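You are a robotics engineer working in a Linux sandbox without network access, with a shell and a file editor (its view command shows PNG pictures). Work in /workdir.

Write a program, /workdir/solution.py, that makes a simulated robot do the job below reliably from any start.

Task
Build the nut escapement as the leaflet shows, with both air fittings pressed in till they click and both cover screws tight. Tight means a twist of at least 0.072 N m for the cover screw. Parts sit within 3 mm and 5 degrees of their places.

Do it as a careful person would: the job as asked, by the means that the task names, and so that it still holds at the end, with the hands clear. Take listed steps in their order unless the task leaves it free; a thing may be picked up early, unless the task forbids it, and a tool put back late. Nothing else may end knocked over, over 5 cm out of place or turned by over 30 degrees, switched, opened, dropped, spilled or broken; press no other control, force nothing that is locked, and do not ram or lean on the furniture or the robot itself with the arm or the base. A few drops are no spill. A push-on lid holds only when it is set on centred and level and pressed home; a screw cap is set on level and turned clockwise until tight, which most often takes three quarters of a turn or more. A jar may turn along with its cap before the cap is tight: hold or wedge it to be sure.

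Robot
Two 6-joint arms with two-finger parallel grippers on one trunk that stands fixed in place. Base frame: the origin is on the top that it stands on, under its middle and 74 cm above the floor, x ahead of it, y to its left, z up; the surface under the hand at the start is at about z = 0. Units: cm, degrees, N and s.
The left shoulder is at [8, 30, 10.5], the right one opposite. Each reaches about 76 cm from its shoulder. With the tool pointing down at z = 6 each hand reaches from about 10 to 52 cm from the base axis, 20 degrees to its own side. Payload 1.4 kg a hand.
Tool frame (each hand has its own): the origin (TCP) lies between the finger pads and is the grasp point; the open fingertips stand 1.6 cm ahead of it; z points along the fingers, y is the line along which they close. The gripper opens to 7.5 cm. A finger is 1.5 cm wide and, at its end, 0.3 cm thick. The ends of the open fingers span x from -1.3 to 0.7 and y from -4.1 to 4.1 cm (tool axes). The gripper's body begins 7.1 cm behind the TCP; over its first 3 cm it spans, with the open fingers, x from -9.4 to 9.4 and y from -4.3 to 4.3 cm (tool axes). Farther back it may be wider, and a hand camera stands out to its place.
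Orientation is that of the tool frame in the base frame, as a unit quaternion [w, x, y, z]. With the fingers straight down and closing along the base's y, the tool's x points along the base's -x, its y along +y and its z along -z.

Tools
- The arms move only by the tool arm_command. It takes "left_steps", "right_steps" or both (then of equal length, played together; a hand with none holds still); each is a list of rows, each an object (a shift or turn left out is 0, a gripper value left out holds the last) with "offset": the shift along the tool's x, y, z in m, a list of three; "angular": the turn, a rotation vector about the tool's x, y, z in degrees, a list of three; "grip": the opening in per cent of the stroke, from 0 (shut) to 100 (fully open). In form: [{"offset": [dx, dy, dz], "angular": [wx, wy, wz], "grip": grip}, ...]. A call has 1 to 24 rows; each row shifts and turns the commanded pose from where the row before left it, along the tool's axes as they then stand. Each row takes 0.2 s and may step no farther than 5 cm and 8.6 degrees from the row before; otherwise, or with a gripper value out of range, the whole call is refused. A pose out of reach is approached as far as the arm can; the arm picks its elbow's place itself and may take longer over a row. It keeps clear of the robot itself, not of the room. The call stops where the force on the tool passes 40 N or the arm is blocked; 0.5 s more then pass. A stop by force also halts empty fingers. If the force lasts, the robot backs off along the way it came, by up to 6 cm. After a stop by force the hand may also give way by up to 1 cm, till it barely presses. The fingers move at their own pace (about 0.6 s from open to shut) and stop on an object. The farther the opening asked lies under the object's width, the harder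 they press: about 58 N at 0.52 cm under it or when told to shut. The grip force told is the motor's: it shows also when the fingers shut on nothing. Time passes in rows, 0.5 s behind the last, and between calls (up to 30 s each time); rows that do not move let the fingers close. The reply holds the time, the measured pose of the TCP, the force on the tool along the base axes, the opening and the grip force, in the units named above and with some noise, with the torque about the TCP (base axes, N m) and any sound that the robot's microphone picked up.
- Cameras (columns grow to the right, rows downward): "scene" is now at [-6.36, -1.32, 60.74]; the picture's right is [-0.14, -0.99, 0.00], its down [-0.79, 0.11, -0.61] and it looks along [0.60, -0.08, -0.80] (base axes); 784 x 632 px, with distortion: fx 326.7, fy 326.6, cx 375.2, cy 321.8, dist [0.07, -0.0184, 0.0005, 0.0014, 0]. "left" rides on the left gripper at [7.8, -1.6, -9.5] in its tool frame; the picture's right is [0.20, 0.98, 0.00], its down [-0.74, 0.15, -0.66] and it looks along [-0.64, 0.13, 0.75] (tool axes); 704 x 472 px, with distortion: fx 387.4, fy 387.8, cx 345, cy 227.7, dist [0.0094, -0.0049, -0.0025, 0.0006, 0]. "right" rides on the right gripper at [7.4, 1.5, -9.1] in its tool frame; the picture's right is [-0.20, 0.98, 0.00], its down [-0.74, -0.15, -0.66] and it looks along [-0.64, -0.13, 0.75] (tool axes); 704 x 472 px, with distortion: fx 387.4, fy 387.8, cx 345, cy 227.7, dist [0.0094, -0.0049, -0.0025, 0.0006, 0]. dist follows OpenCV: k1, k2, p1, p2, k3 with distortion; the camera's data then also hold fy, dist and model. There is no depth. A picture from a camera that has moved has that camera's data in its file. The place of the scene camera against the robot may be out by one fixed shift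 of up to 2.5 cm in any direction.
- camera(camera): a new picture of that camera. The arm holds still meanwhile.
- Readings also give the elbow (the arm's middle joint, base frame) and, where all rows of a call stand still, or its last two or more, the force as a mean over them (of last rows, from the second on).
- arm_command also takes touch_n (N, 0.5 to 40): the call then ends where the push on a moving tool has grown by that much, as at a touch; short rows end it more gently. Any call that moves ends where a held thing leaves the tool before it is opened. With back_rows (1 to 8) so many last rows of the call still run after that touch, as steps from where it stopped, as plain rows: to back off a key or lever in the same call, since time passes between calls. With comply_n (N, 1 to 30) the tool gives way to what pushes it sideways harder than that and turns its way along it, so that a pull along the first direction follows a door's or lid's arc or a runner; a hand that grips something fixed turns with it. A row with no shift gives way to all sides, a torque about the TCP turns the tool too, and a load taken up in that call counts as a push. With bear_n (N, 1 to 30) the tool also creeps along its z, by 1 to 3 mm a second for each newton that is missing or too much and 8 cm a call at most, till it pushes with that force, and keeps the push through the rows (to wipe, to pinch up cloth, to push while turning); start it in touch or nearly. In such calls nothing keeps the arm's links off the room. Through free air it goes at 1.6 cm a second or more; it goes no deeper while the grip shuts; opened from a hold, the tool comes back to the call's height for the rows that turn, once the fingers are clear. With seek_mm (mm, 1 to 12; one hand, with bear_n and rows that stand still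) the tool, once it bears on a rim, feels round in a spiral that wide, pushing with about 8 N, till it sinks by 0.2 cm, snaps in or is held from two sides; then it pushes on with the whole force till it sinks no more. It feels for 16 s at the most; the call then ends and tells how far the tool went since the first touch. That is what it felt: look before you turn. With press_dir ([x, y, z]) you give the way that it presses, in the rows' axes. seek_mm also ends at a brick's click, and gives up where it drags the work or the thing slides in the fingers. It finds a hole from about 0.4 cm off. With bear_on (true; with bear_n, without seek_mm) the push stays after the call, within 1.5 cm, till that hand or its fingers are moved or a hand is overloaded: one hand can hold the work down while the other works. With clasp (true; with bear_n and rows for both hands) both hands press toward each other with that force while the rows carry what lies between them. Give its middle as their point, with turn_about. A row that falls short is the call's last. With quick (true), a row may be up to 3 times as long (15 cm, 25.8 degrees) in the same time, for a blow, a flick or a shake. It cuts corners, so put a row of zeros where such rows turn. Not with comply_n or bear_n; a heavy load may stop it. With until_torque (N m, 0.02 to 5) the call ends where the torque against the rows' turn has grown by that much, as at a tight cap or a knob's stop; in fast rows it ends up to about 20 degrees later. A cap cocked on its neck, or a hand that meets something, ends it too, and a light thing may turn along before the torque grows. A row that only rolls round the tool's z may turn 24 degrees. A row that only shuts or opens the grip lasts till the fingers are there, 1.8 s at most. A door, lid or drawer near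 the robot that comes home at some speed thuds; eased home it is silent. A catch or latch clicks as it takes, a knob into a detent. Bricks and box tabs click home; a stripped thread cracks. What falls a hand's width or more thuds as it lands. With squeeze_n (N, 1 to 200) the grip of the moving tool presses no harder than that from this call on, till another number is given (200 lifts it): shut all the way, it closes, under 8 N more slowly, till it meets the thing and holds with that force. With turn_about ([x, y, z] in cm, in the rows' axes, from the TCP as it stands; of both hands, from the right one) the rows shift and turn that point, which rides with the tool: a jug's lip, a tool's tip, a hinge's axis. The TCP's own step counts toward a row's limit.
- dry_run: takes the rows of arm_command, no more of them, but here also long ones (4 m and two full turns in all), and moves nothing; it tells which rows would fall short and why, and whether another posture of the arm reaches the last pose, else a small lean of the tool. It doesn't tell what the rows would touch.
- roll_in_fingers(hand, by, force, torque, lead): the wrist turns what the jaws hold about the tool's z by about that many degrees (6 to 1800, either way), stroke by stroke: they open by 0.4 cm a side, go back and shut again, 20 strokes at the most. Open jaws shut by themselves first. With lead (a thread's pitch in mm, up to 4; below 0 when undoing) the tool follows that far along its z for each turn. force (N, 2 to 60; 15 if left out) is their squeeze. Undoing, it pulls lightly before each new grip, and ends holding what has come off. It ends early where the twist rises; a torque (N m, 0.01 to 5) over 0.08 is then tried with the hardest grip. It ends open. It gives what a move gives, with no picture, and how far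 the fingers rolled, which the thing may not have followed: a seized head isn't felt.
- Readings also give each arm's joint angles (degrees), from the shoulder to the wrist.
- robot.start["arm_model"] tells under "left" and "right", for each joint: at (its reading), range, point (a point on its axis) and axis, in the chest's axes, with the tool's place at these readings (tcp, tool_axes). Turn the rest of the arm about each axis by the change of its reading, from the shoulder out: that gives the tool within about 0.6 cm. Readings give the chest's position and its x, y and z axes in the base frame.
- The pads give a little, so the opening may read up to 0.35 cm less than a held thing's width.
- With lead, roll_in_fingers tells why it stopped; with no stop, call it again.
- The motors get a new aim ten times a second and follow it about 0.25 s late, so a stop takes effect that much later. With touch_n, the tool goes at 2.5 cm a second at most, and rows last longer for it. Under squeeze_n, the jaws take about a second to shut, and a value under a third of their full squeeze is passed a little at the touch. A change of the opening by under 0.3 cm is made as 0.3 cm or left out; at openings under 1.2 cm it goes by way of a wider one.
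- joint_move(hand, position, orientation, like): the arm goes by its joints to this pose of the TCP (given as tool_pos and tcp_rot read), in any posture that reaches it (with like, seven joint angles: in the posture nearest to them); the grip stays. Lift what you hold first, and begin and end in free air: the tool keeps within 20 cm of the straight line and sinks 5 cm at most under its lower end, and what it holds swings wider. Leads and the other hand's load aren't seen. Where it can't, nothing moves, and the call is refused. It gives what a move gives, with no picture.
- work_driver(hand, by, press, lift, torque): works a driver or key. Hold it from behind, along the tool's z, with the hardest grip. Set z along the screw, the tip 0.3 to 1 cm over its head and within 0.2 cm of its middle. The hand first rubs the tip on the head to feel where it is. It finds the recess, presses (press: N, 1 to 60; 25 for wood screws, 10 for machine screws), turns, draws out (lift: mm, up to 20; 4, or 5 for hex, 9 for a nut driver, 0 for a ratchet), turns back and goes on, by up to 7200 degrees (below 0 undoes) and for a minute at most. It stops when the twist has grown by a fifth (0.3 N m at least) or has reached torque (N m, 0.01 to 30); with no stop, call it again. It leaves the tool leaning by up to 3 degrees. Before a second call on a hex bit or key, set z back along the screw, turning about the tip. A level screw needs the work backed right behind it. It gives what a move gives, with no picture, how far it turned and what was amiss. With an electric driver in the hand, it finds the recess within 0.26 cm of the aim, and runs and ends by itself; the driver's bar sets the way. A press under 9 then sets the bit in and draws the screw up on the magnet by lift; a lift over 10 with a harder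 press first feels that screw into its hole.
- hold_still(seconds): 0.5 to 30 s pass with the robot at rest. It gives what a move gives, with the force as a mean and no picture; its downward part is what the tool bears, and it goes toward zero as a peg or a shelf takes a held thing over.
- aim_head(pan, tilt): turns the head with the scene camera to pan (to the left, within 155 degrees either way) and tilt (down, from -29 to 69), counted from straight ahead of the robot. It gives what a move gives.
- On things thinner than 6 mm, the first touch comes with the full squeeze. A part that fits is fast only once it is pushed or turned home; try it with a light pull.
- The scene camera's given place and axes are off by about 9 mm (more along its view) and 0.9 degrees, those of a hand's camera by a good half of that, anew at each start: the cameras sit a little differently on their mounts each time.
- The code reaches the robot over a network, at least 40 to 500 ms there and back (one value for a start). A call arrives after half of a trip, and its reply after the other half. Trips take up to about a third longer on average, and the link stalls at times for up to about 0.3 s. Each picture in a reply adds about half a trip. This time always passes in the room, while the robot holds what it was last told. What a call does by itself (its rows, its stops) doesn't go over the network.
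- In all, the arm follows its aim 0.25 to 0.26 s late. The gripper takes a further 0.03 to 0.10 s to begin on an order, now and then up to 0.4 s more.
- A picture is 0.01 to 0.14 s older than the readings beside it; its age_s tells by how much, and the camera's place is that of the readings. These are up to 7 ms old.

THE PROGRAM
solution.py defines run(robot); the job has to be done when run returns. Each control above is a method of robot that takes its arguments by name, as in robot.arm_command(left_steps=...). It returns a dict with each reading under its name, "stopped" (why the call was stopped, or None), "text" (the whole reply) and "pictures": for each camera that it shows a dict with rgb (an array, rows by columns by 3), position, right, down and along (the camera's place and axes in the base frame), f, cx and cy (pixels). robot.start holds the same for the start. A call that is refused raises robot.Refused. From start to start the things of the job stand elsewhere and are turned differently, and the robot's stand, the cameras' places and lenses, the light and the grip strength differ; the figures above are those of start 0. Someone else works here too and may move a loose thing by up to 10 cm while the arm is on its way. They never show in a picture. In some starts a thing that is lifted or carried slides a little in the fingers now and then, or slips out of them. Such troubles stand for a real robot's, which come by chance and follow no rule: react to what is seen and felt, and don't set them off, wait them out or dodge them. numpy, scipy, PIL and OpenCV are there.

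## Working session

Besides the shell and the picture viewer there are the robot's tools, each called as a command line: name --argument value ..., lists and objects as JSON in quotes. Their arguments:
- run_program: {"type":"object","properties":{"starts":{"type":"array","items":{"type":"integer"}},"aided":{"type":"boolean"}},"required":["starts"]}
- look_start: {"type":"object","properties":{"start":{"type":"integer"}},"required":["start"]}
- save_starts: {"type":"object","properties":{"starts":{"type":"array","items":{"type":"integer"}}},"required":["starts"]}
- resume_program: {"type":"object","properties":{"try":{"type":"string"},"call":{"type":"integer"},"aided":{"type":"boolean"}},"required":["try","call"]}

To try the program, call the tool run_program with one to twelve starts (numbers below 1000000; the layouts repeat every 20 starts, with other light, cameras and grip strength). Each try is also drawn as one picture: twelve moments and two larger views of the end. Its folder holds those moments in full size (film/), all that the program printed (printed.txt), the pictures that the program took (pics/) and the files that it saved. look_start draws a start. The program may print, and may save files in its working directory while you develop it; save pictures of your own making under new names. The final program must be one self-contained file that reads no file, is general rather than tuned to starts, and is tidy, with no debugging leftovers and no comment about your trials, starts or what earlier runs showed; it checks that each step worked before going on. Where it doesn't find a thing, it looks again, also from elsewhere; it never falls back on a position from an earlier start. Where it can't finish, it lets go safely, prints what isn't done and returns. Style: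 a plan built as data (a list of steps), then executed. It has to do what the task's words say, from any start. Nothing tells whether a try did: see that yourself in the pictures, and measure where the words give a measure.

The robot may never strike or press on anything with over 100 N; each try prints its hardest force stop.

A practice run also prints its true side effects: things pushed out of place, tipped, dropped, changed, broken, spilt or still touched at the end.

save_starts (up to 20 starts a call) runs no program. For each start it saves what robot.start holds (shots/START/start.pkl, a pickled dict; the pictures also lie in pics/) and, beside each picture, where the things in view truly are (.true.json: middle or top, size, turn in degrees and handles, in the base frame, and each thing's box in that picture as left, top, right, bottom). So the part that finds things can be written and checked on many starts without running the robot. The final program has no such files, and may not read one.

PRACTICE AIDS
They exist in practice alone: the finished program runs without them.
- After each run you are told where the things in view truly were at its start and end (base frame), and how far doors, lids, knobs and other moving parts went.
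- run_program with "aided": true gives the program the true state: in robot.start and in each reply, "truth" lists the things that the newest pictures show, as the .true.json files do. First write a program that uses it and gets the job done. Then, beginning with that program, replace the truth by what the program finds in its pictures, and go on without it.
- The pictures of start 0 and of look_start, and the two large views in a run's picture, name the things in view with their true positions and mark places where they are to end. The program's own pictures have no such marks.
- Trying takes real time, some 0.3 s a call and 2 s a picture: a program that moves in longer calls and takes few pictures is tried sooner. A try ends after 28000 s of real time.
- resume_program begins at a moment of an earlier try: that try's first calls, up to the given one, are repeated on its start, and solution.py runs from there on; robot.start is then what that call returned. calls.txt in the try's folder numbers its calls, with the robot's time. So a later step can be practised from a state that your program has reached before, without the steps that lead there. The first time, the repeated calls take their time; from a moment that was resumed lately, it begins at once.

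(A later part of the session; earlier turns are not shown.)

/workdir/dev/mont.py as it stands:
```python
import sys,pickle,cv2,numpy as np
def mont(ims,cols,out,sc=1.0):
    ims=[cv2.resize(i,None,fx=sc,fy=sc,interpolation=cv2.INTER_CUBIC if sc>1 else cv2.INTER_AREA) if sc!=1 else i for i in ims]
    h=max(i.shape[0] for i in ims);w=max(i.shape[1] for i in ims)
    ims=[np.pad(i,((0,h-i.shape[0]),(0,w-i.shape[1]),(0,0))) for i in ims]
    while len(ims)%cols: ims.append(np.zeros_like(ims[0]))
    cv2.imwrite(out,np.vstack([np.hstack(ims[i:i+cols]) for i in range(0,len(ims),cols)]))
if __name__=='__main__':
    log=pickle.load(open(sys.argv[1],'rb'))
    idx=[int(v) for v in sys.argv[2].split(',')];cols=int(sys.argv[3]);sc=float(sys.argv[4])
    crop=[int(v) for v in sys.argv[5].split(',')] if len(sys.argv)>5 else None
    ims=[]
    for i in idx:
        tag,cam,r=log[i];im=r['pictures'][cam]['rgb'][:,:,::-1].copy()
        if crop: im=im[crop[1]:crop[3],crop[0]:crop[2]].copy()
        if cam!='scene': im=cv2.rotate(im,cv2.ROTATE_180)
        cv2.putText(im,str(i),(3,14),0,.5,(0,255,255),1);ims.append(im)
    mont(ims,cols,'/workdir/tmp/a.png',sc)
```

View /workdir/tmp/a.png

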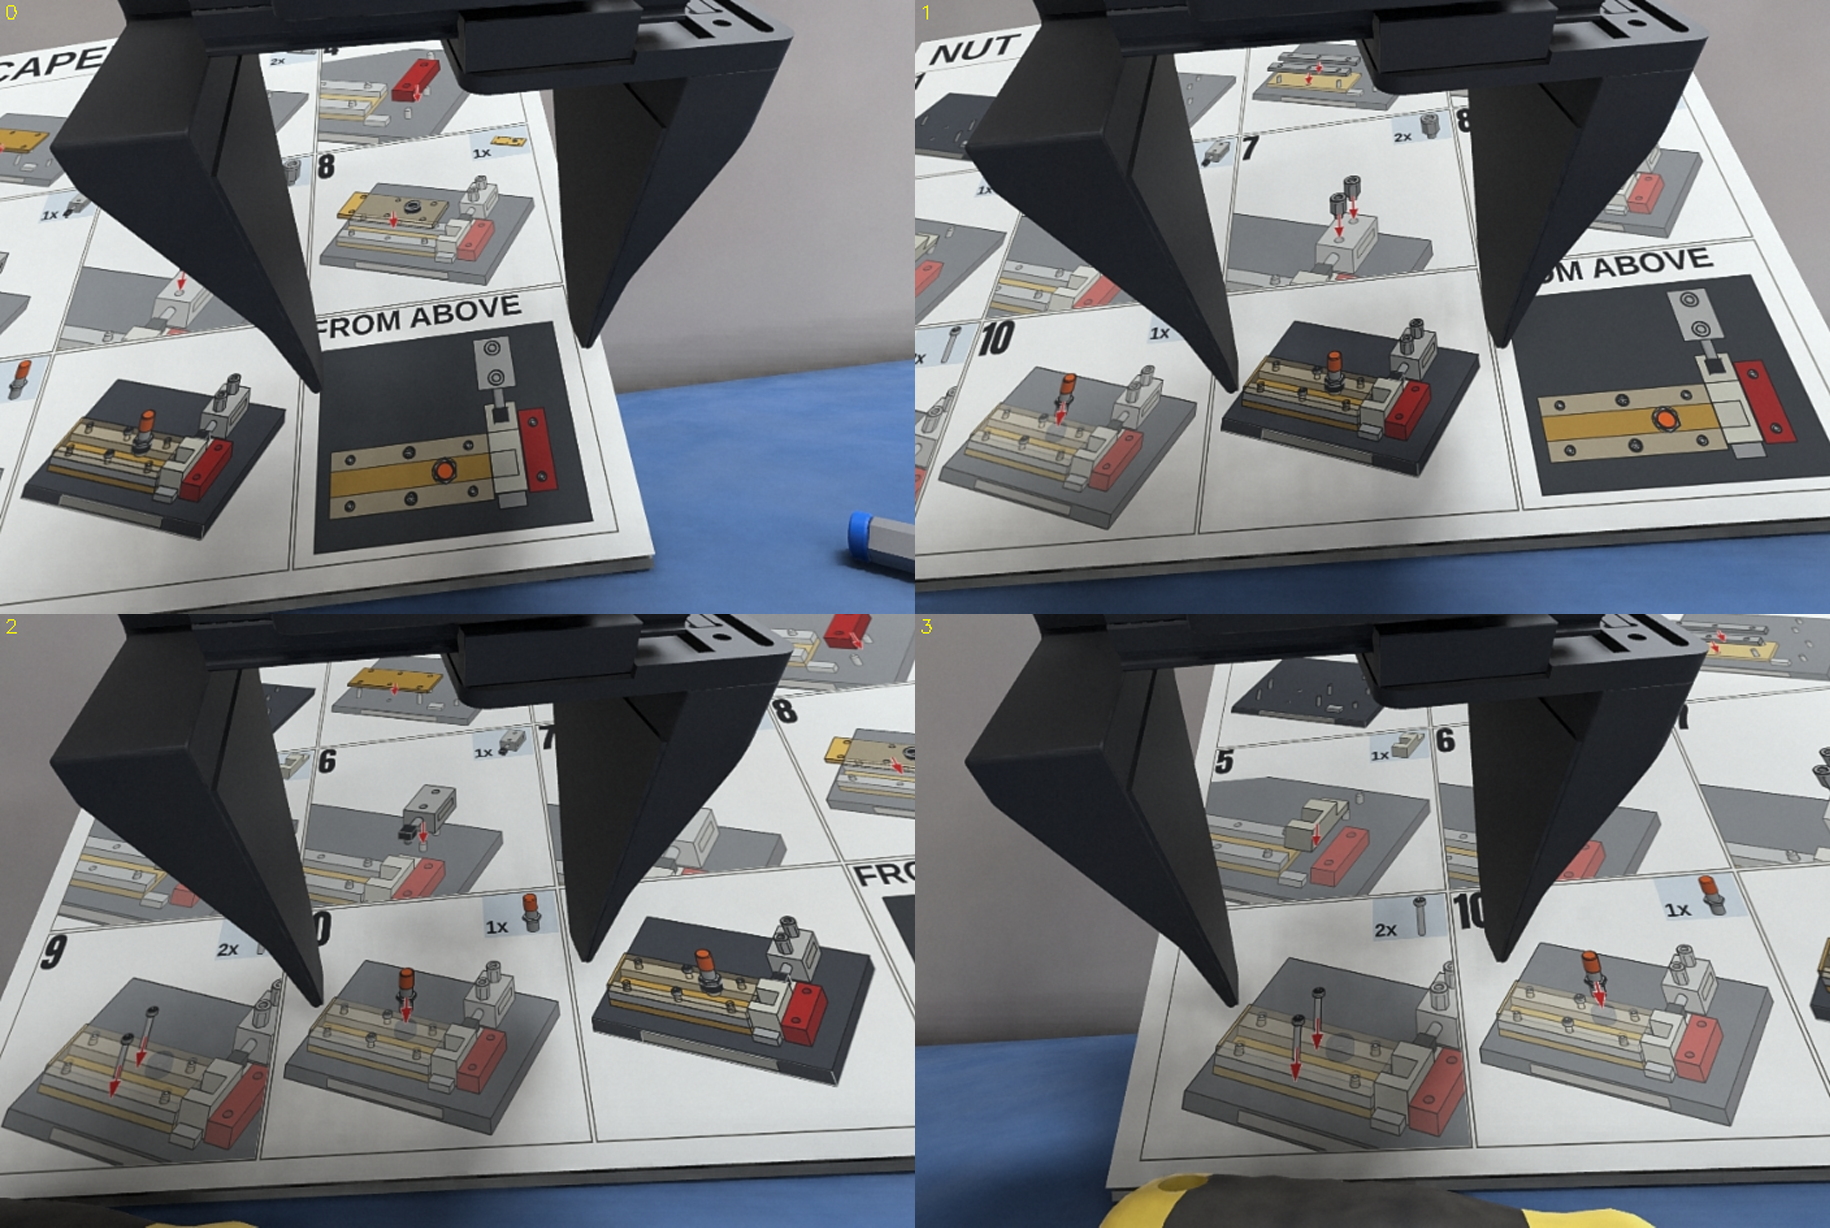

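```bash
cd /workdir && python3 dev/mont.py runs/004_start0/log.pkl 4,8,14,18,22,28 2 1.3; grep -v '^snap' runs/004_start0/printed.txt | grep -E 'go left|unreach' | head -12 | cut -c1-190
```

```text
go left [18.6 15.7  6. ] err [-0.23  0.17 -0.14] [ 0.21  1.29 -0.67] None t 313.9 [2.2, -2.6, 0.2] [ 48.5  -5.8 125.5  61.2  89.3  -1.4] 7.51
go left [17.86 16.56  6.  ] err [ 0.08 -0.15  0.09] [ 5.97  5.45 -0.49] None t 316.1 [3.3, -1.3, 2.1] [ 48.4 -22.9 136.6  52.4  89.4  -1.2] 7.51
go left [18.74 16.34  6.  ] err [ 0.07  0.09 -0.38] [ 5.66  4.04 -2.43] None t 319.1 [-3.5, 1.8, -1.5] [ 40.7  -2.2 123.9  65.   91.8  34.2] 7.51
go left [18.4 16.9  6. ] err [ 0.47 -0.45 -0.09] [ 5.5   4.61 -2.77] None t 322.0 [1.7, -3.0, 1.2] [ 35.3  -8.3 127.9  67.3  92.   73.3] 7.51
go left [19.16 17.56  6.  ] err [ 0.22  0.07 -0.45] [7.83 3.53 0.69] None t 324.2 [-2.2, -0.1, -0.5] [ 18.7   0.6 127.   69.2  77.1  59.8] 7.51
go left [18.74 16.34  6.  ] err [-0.54  0.05 -0.53] [6.47 7.34 1.58] None t 327.2 [0.3, 0.5, -2.5] [ 39.9  -0.4 123.5  66.7  90.1  37.3] 7.51
go left [18.04 15.36  6.  ] err [ 0.29 -0.02 -0.29] [6.67 4.78 2.52] None t 331.2 [2.7, -2.2, -0.5] [ 5.700e+01  1.000e-01  1.219e+02  6.610e+01  8.950e+01 -3.470e+01] 7.51
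go left [17.4 15.5  6. ] err [ 0.52 -0.57 -0.17] [5.58 4.4  2.49] None t 334.0 [1.7, -2.6, 0.8] [ 63.   -6.9 127.   66.9  88.5 -73.8] 7.51
go left [16.64 14.84  6.  ] err [-0.08 -0.19 -0.55] [ 4.89  7.03 -0.89] None t 336.2 [0.9, 3.3, -0.8] [ 79.4   1.6 126.4  68.9 103.3 -60.3] 7.51
go left [18.04 15.36  6.  ] err [-0.09  0.45 -0.56] [ 8.56  5.29 -1.95] None t 339.2 [0.8, -0.4, -2.2] [ 58.3   0.4 122.9  66.8  90.1 -37.8] 7.51
go left [27.39 14.67  6.  ] err [-0.22 -0.07 -1.  ] [ 5.11  5.33 -2.19] None t 342.4 [-3.0, 2.1, -0.4] [ 36.9  16.5 104.6  66.1  91.1  -1.3] 7.51
go left [26.47 15.34  6.  ] err [-0.21  0.08 -0.91] [ 6.77  7.09 -0.27] None t 344.7 [2.8, -1.4, 1.8] [ 3.660e+01 -4.300e+00  1.249e+02  4.710e+01  9.130e+01 -1.000e-01] 7.51
```

View /workdir/tmp/a.png

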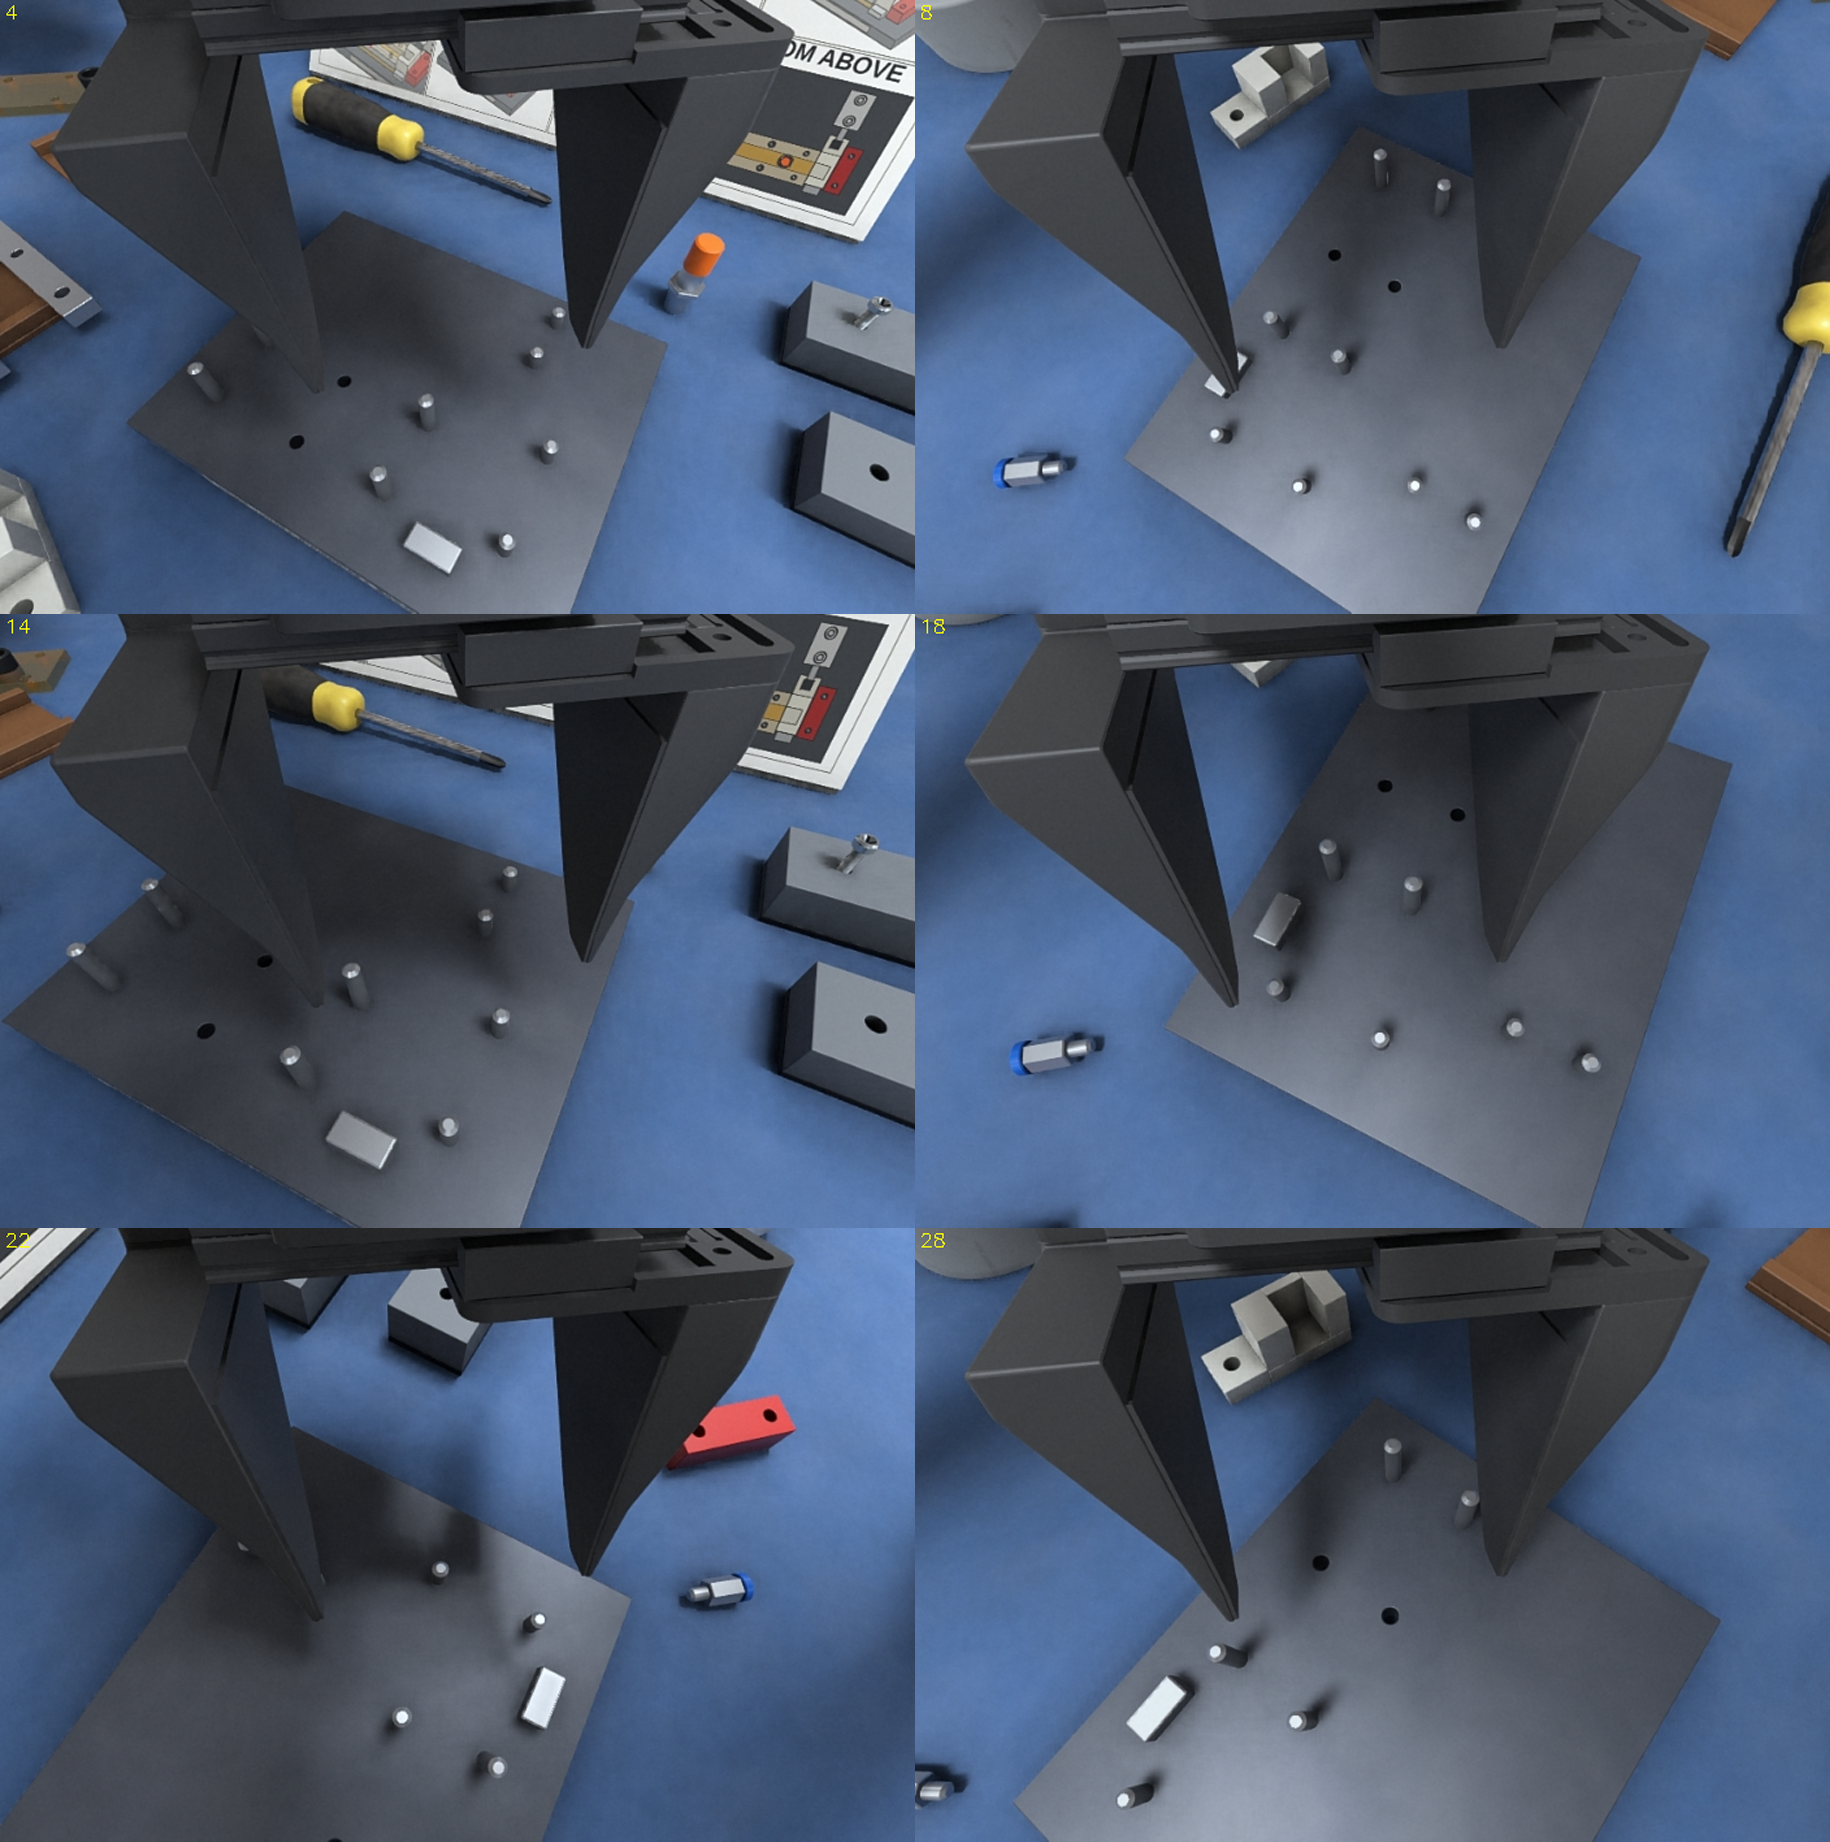

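```bash
cd /workdir && python3 dev/mont.py runs/004_start0/log.pkl 34,36,38,42,44,48,54,58,61,64,65,67,68,71,72,74,78,84,88,94 4 1.35 190,20,520,290
```

```text
(no output)
```

View /workdir/tmp/a.png

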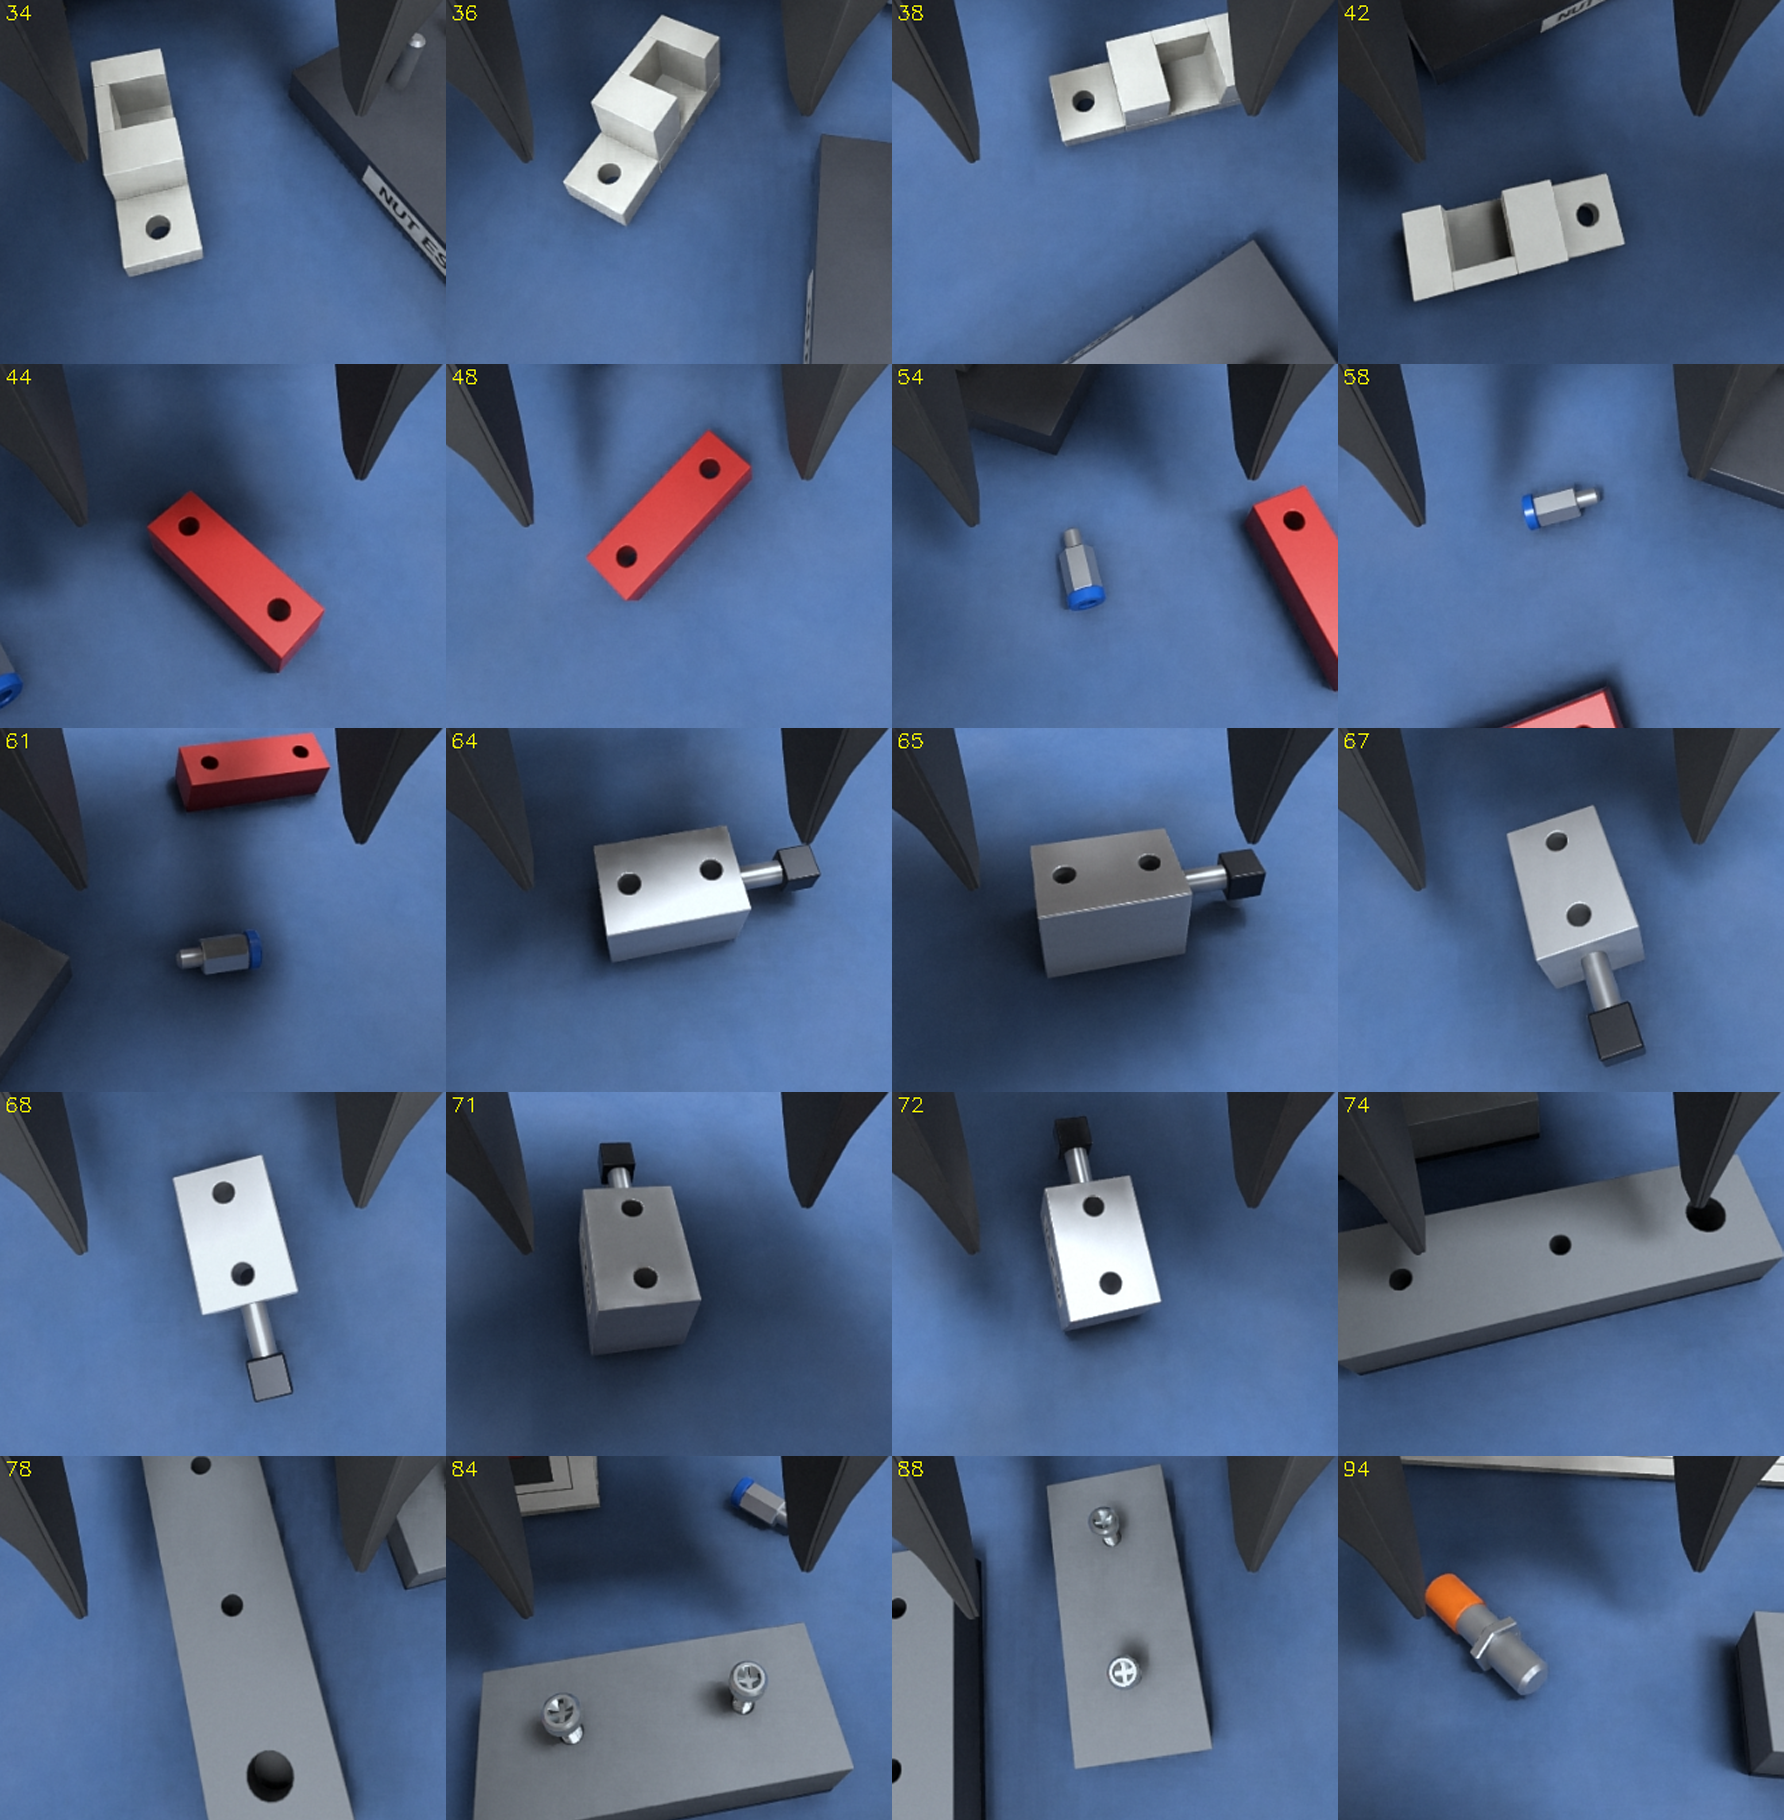

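```bash
cd /workdir && python3 dev/mont.py runs/004_start0/log.pkl 104,107,108,114,117,121,124,125,126,127,128,131 3 1.3 120,0,590,330
```

```text
(no output)
```

View /workdir/tmp/a.png

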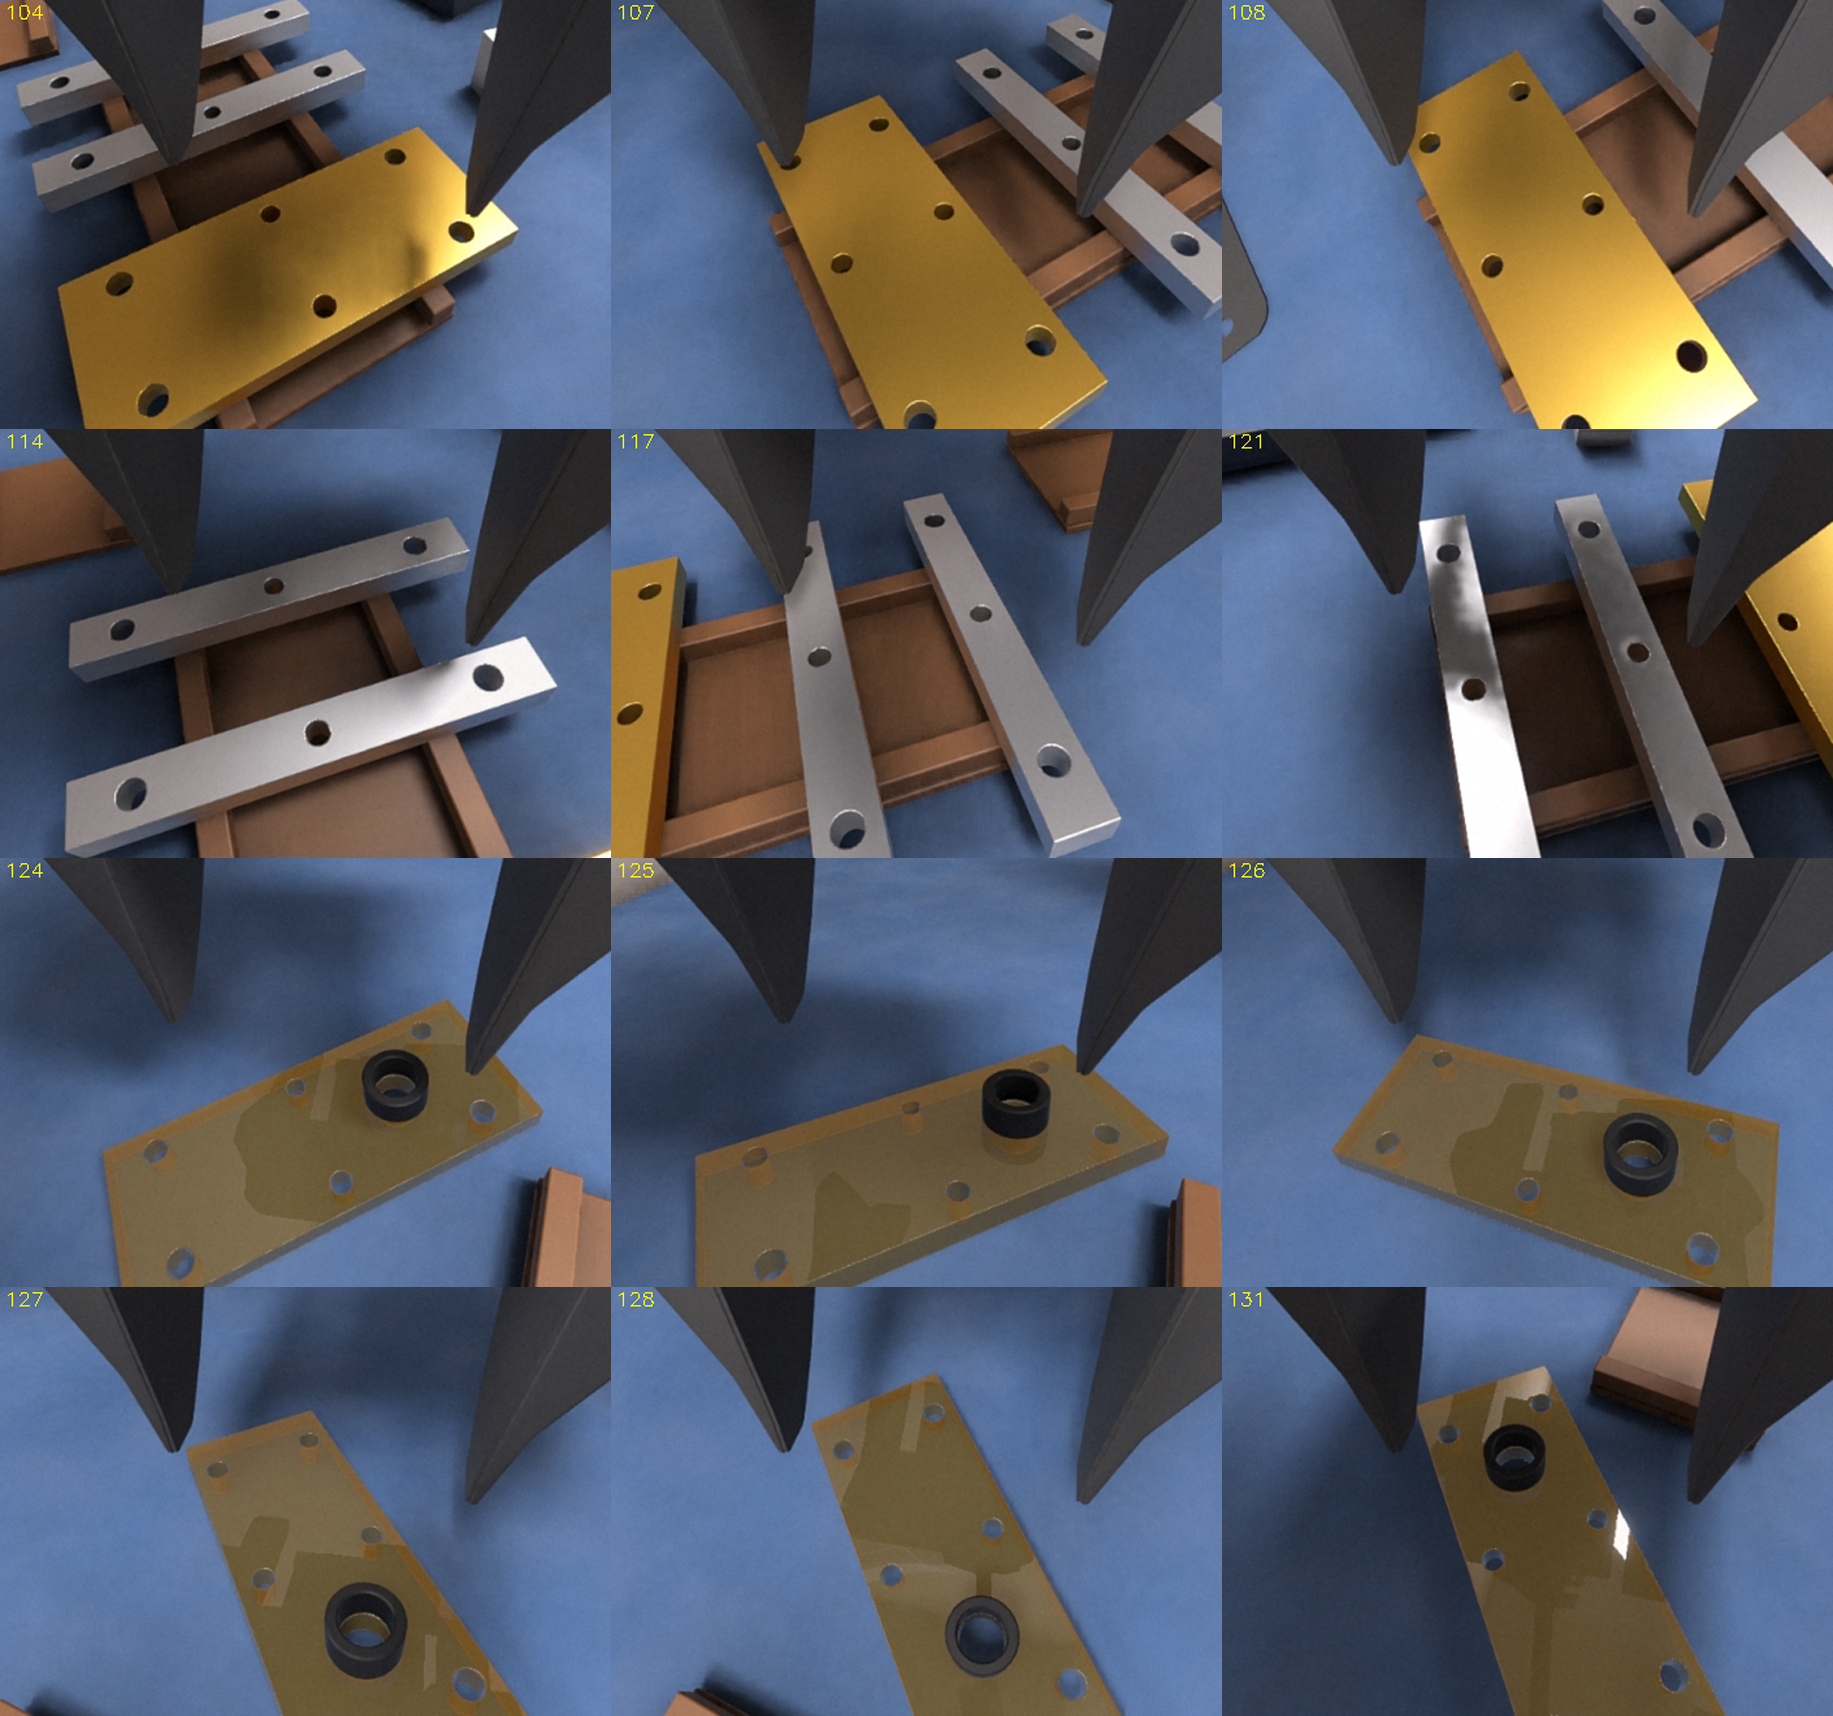

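```bash
cd /workdir && cat > dev/rect.py <<'EOF'
import pickle,cv2,numpy as np
log=pickle.load(open('runs/004_start0/log.pkl','rb'))
im=cv2.rotate(log[0][2]['pictures']['right']['rgb'][:,:,::-1].copy(),cv2.ROTATE_180)
src=np.float32([[319,346],[553,320],[593,519],[314,554]])/1.3
S=50
dst=np.float32([[0,0],[19.5,0],[19.5,15.5],[0,15.5]])*S+50
H=cv2.getPerspectiveTransform(src,dst)
o=cv2.warpPerspective(im,H,(int(19.5*S+100),int(15.5*S+100)),flags=cv2.INTER_CUBIC)
for x in range(-9,10):
    u=int((x+9.75)*S+50);cv2.line(o,(u,0),(u,15),(0,0,255));cv2.putText(o,str(x),(u-8,32),0,.5,(0,0,255),1)
for y in range(-7,8):
    v=int((7.75-y)*S+50);cv2.line(o,(0,v),(15,v),(0,0,255));cv2.putText(o,str(y),(18,v+5),0,.5,(0,0,255),1)
cv2.imwrite('tmp/a.png',o)
EOF
python3 dev/rect.py
```

```text
(no output)
```

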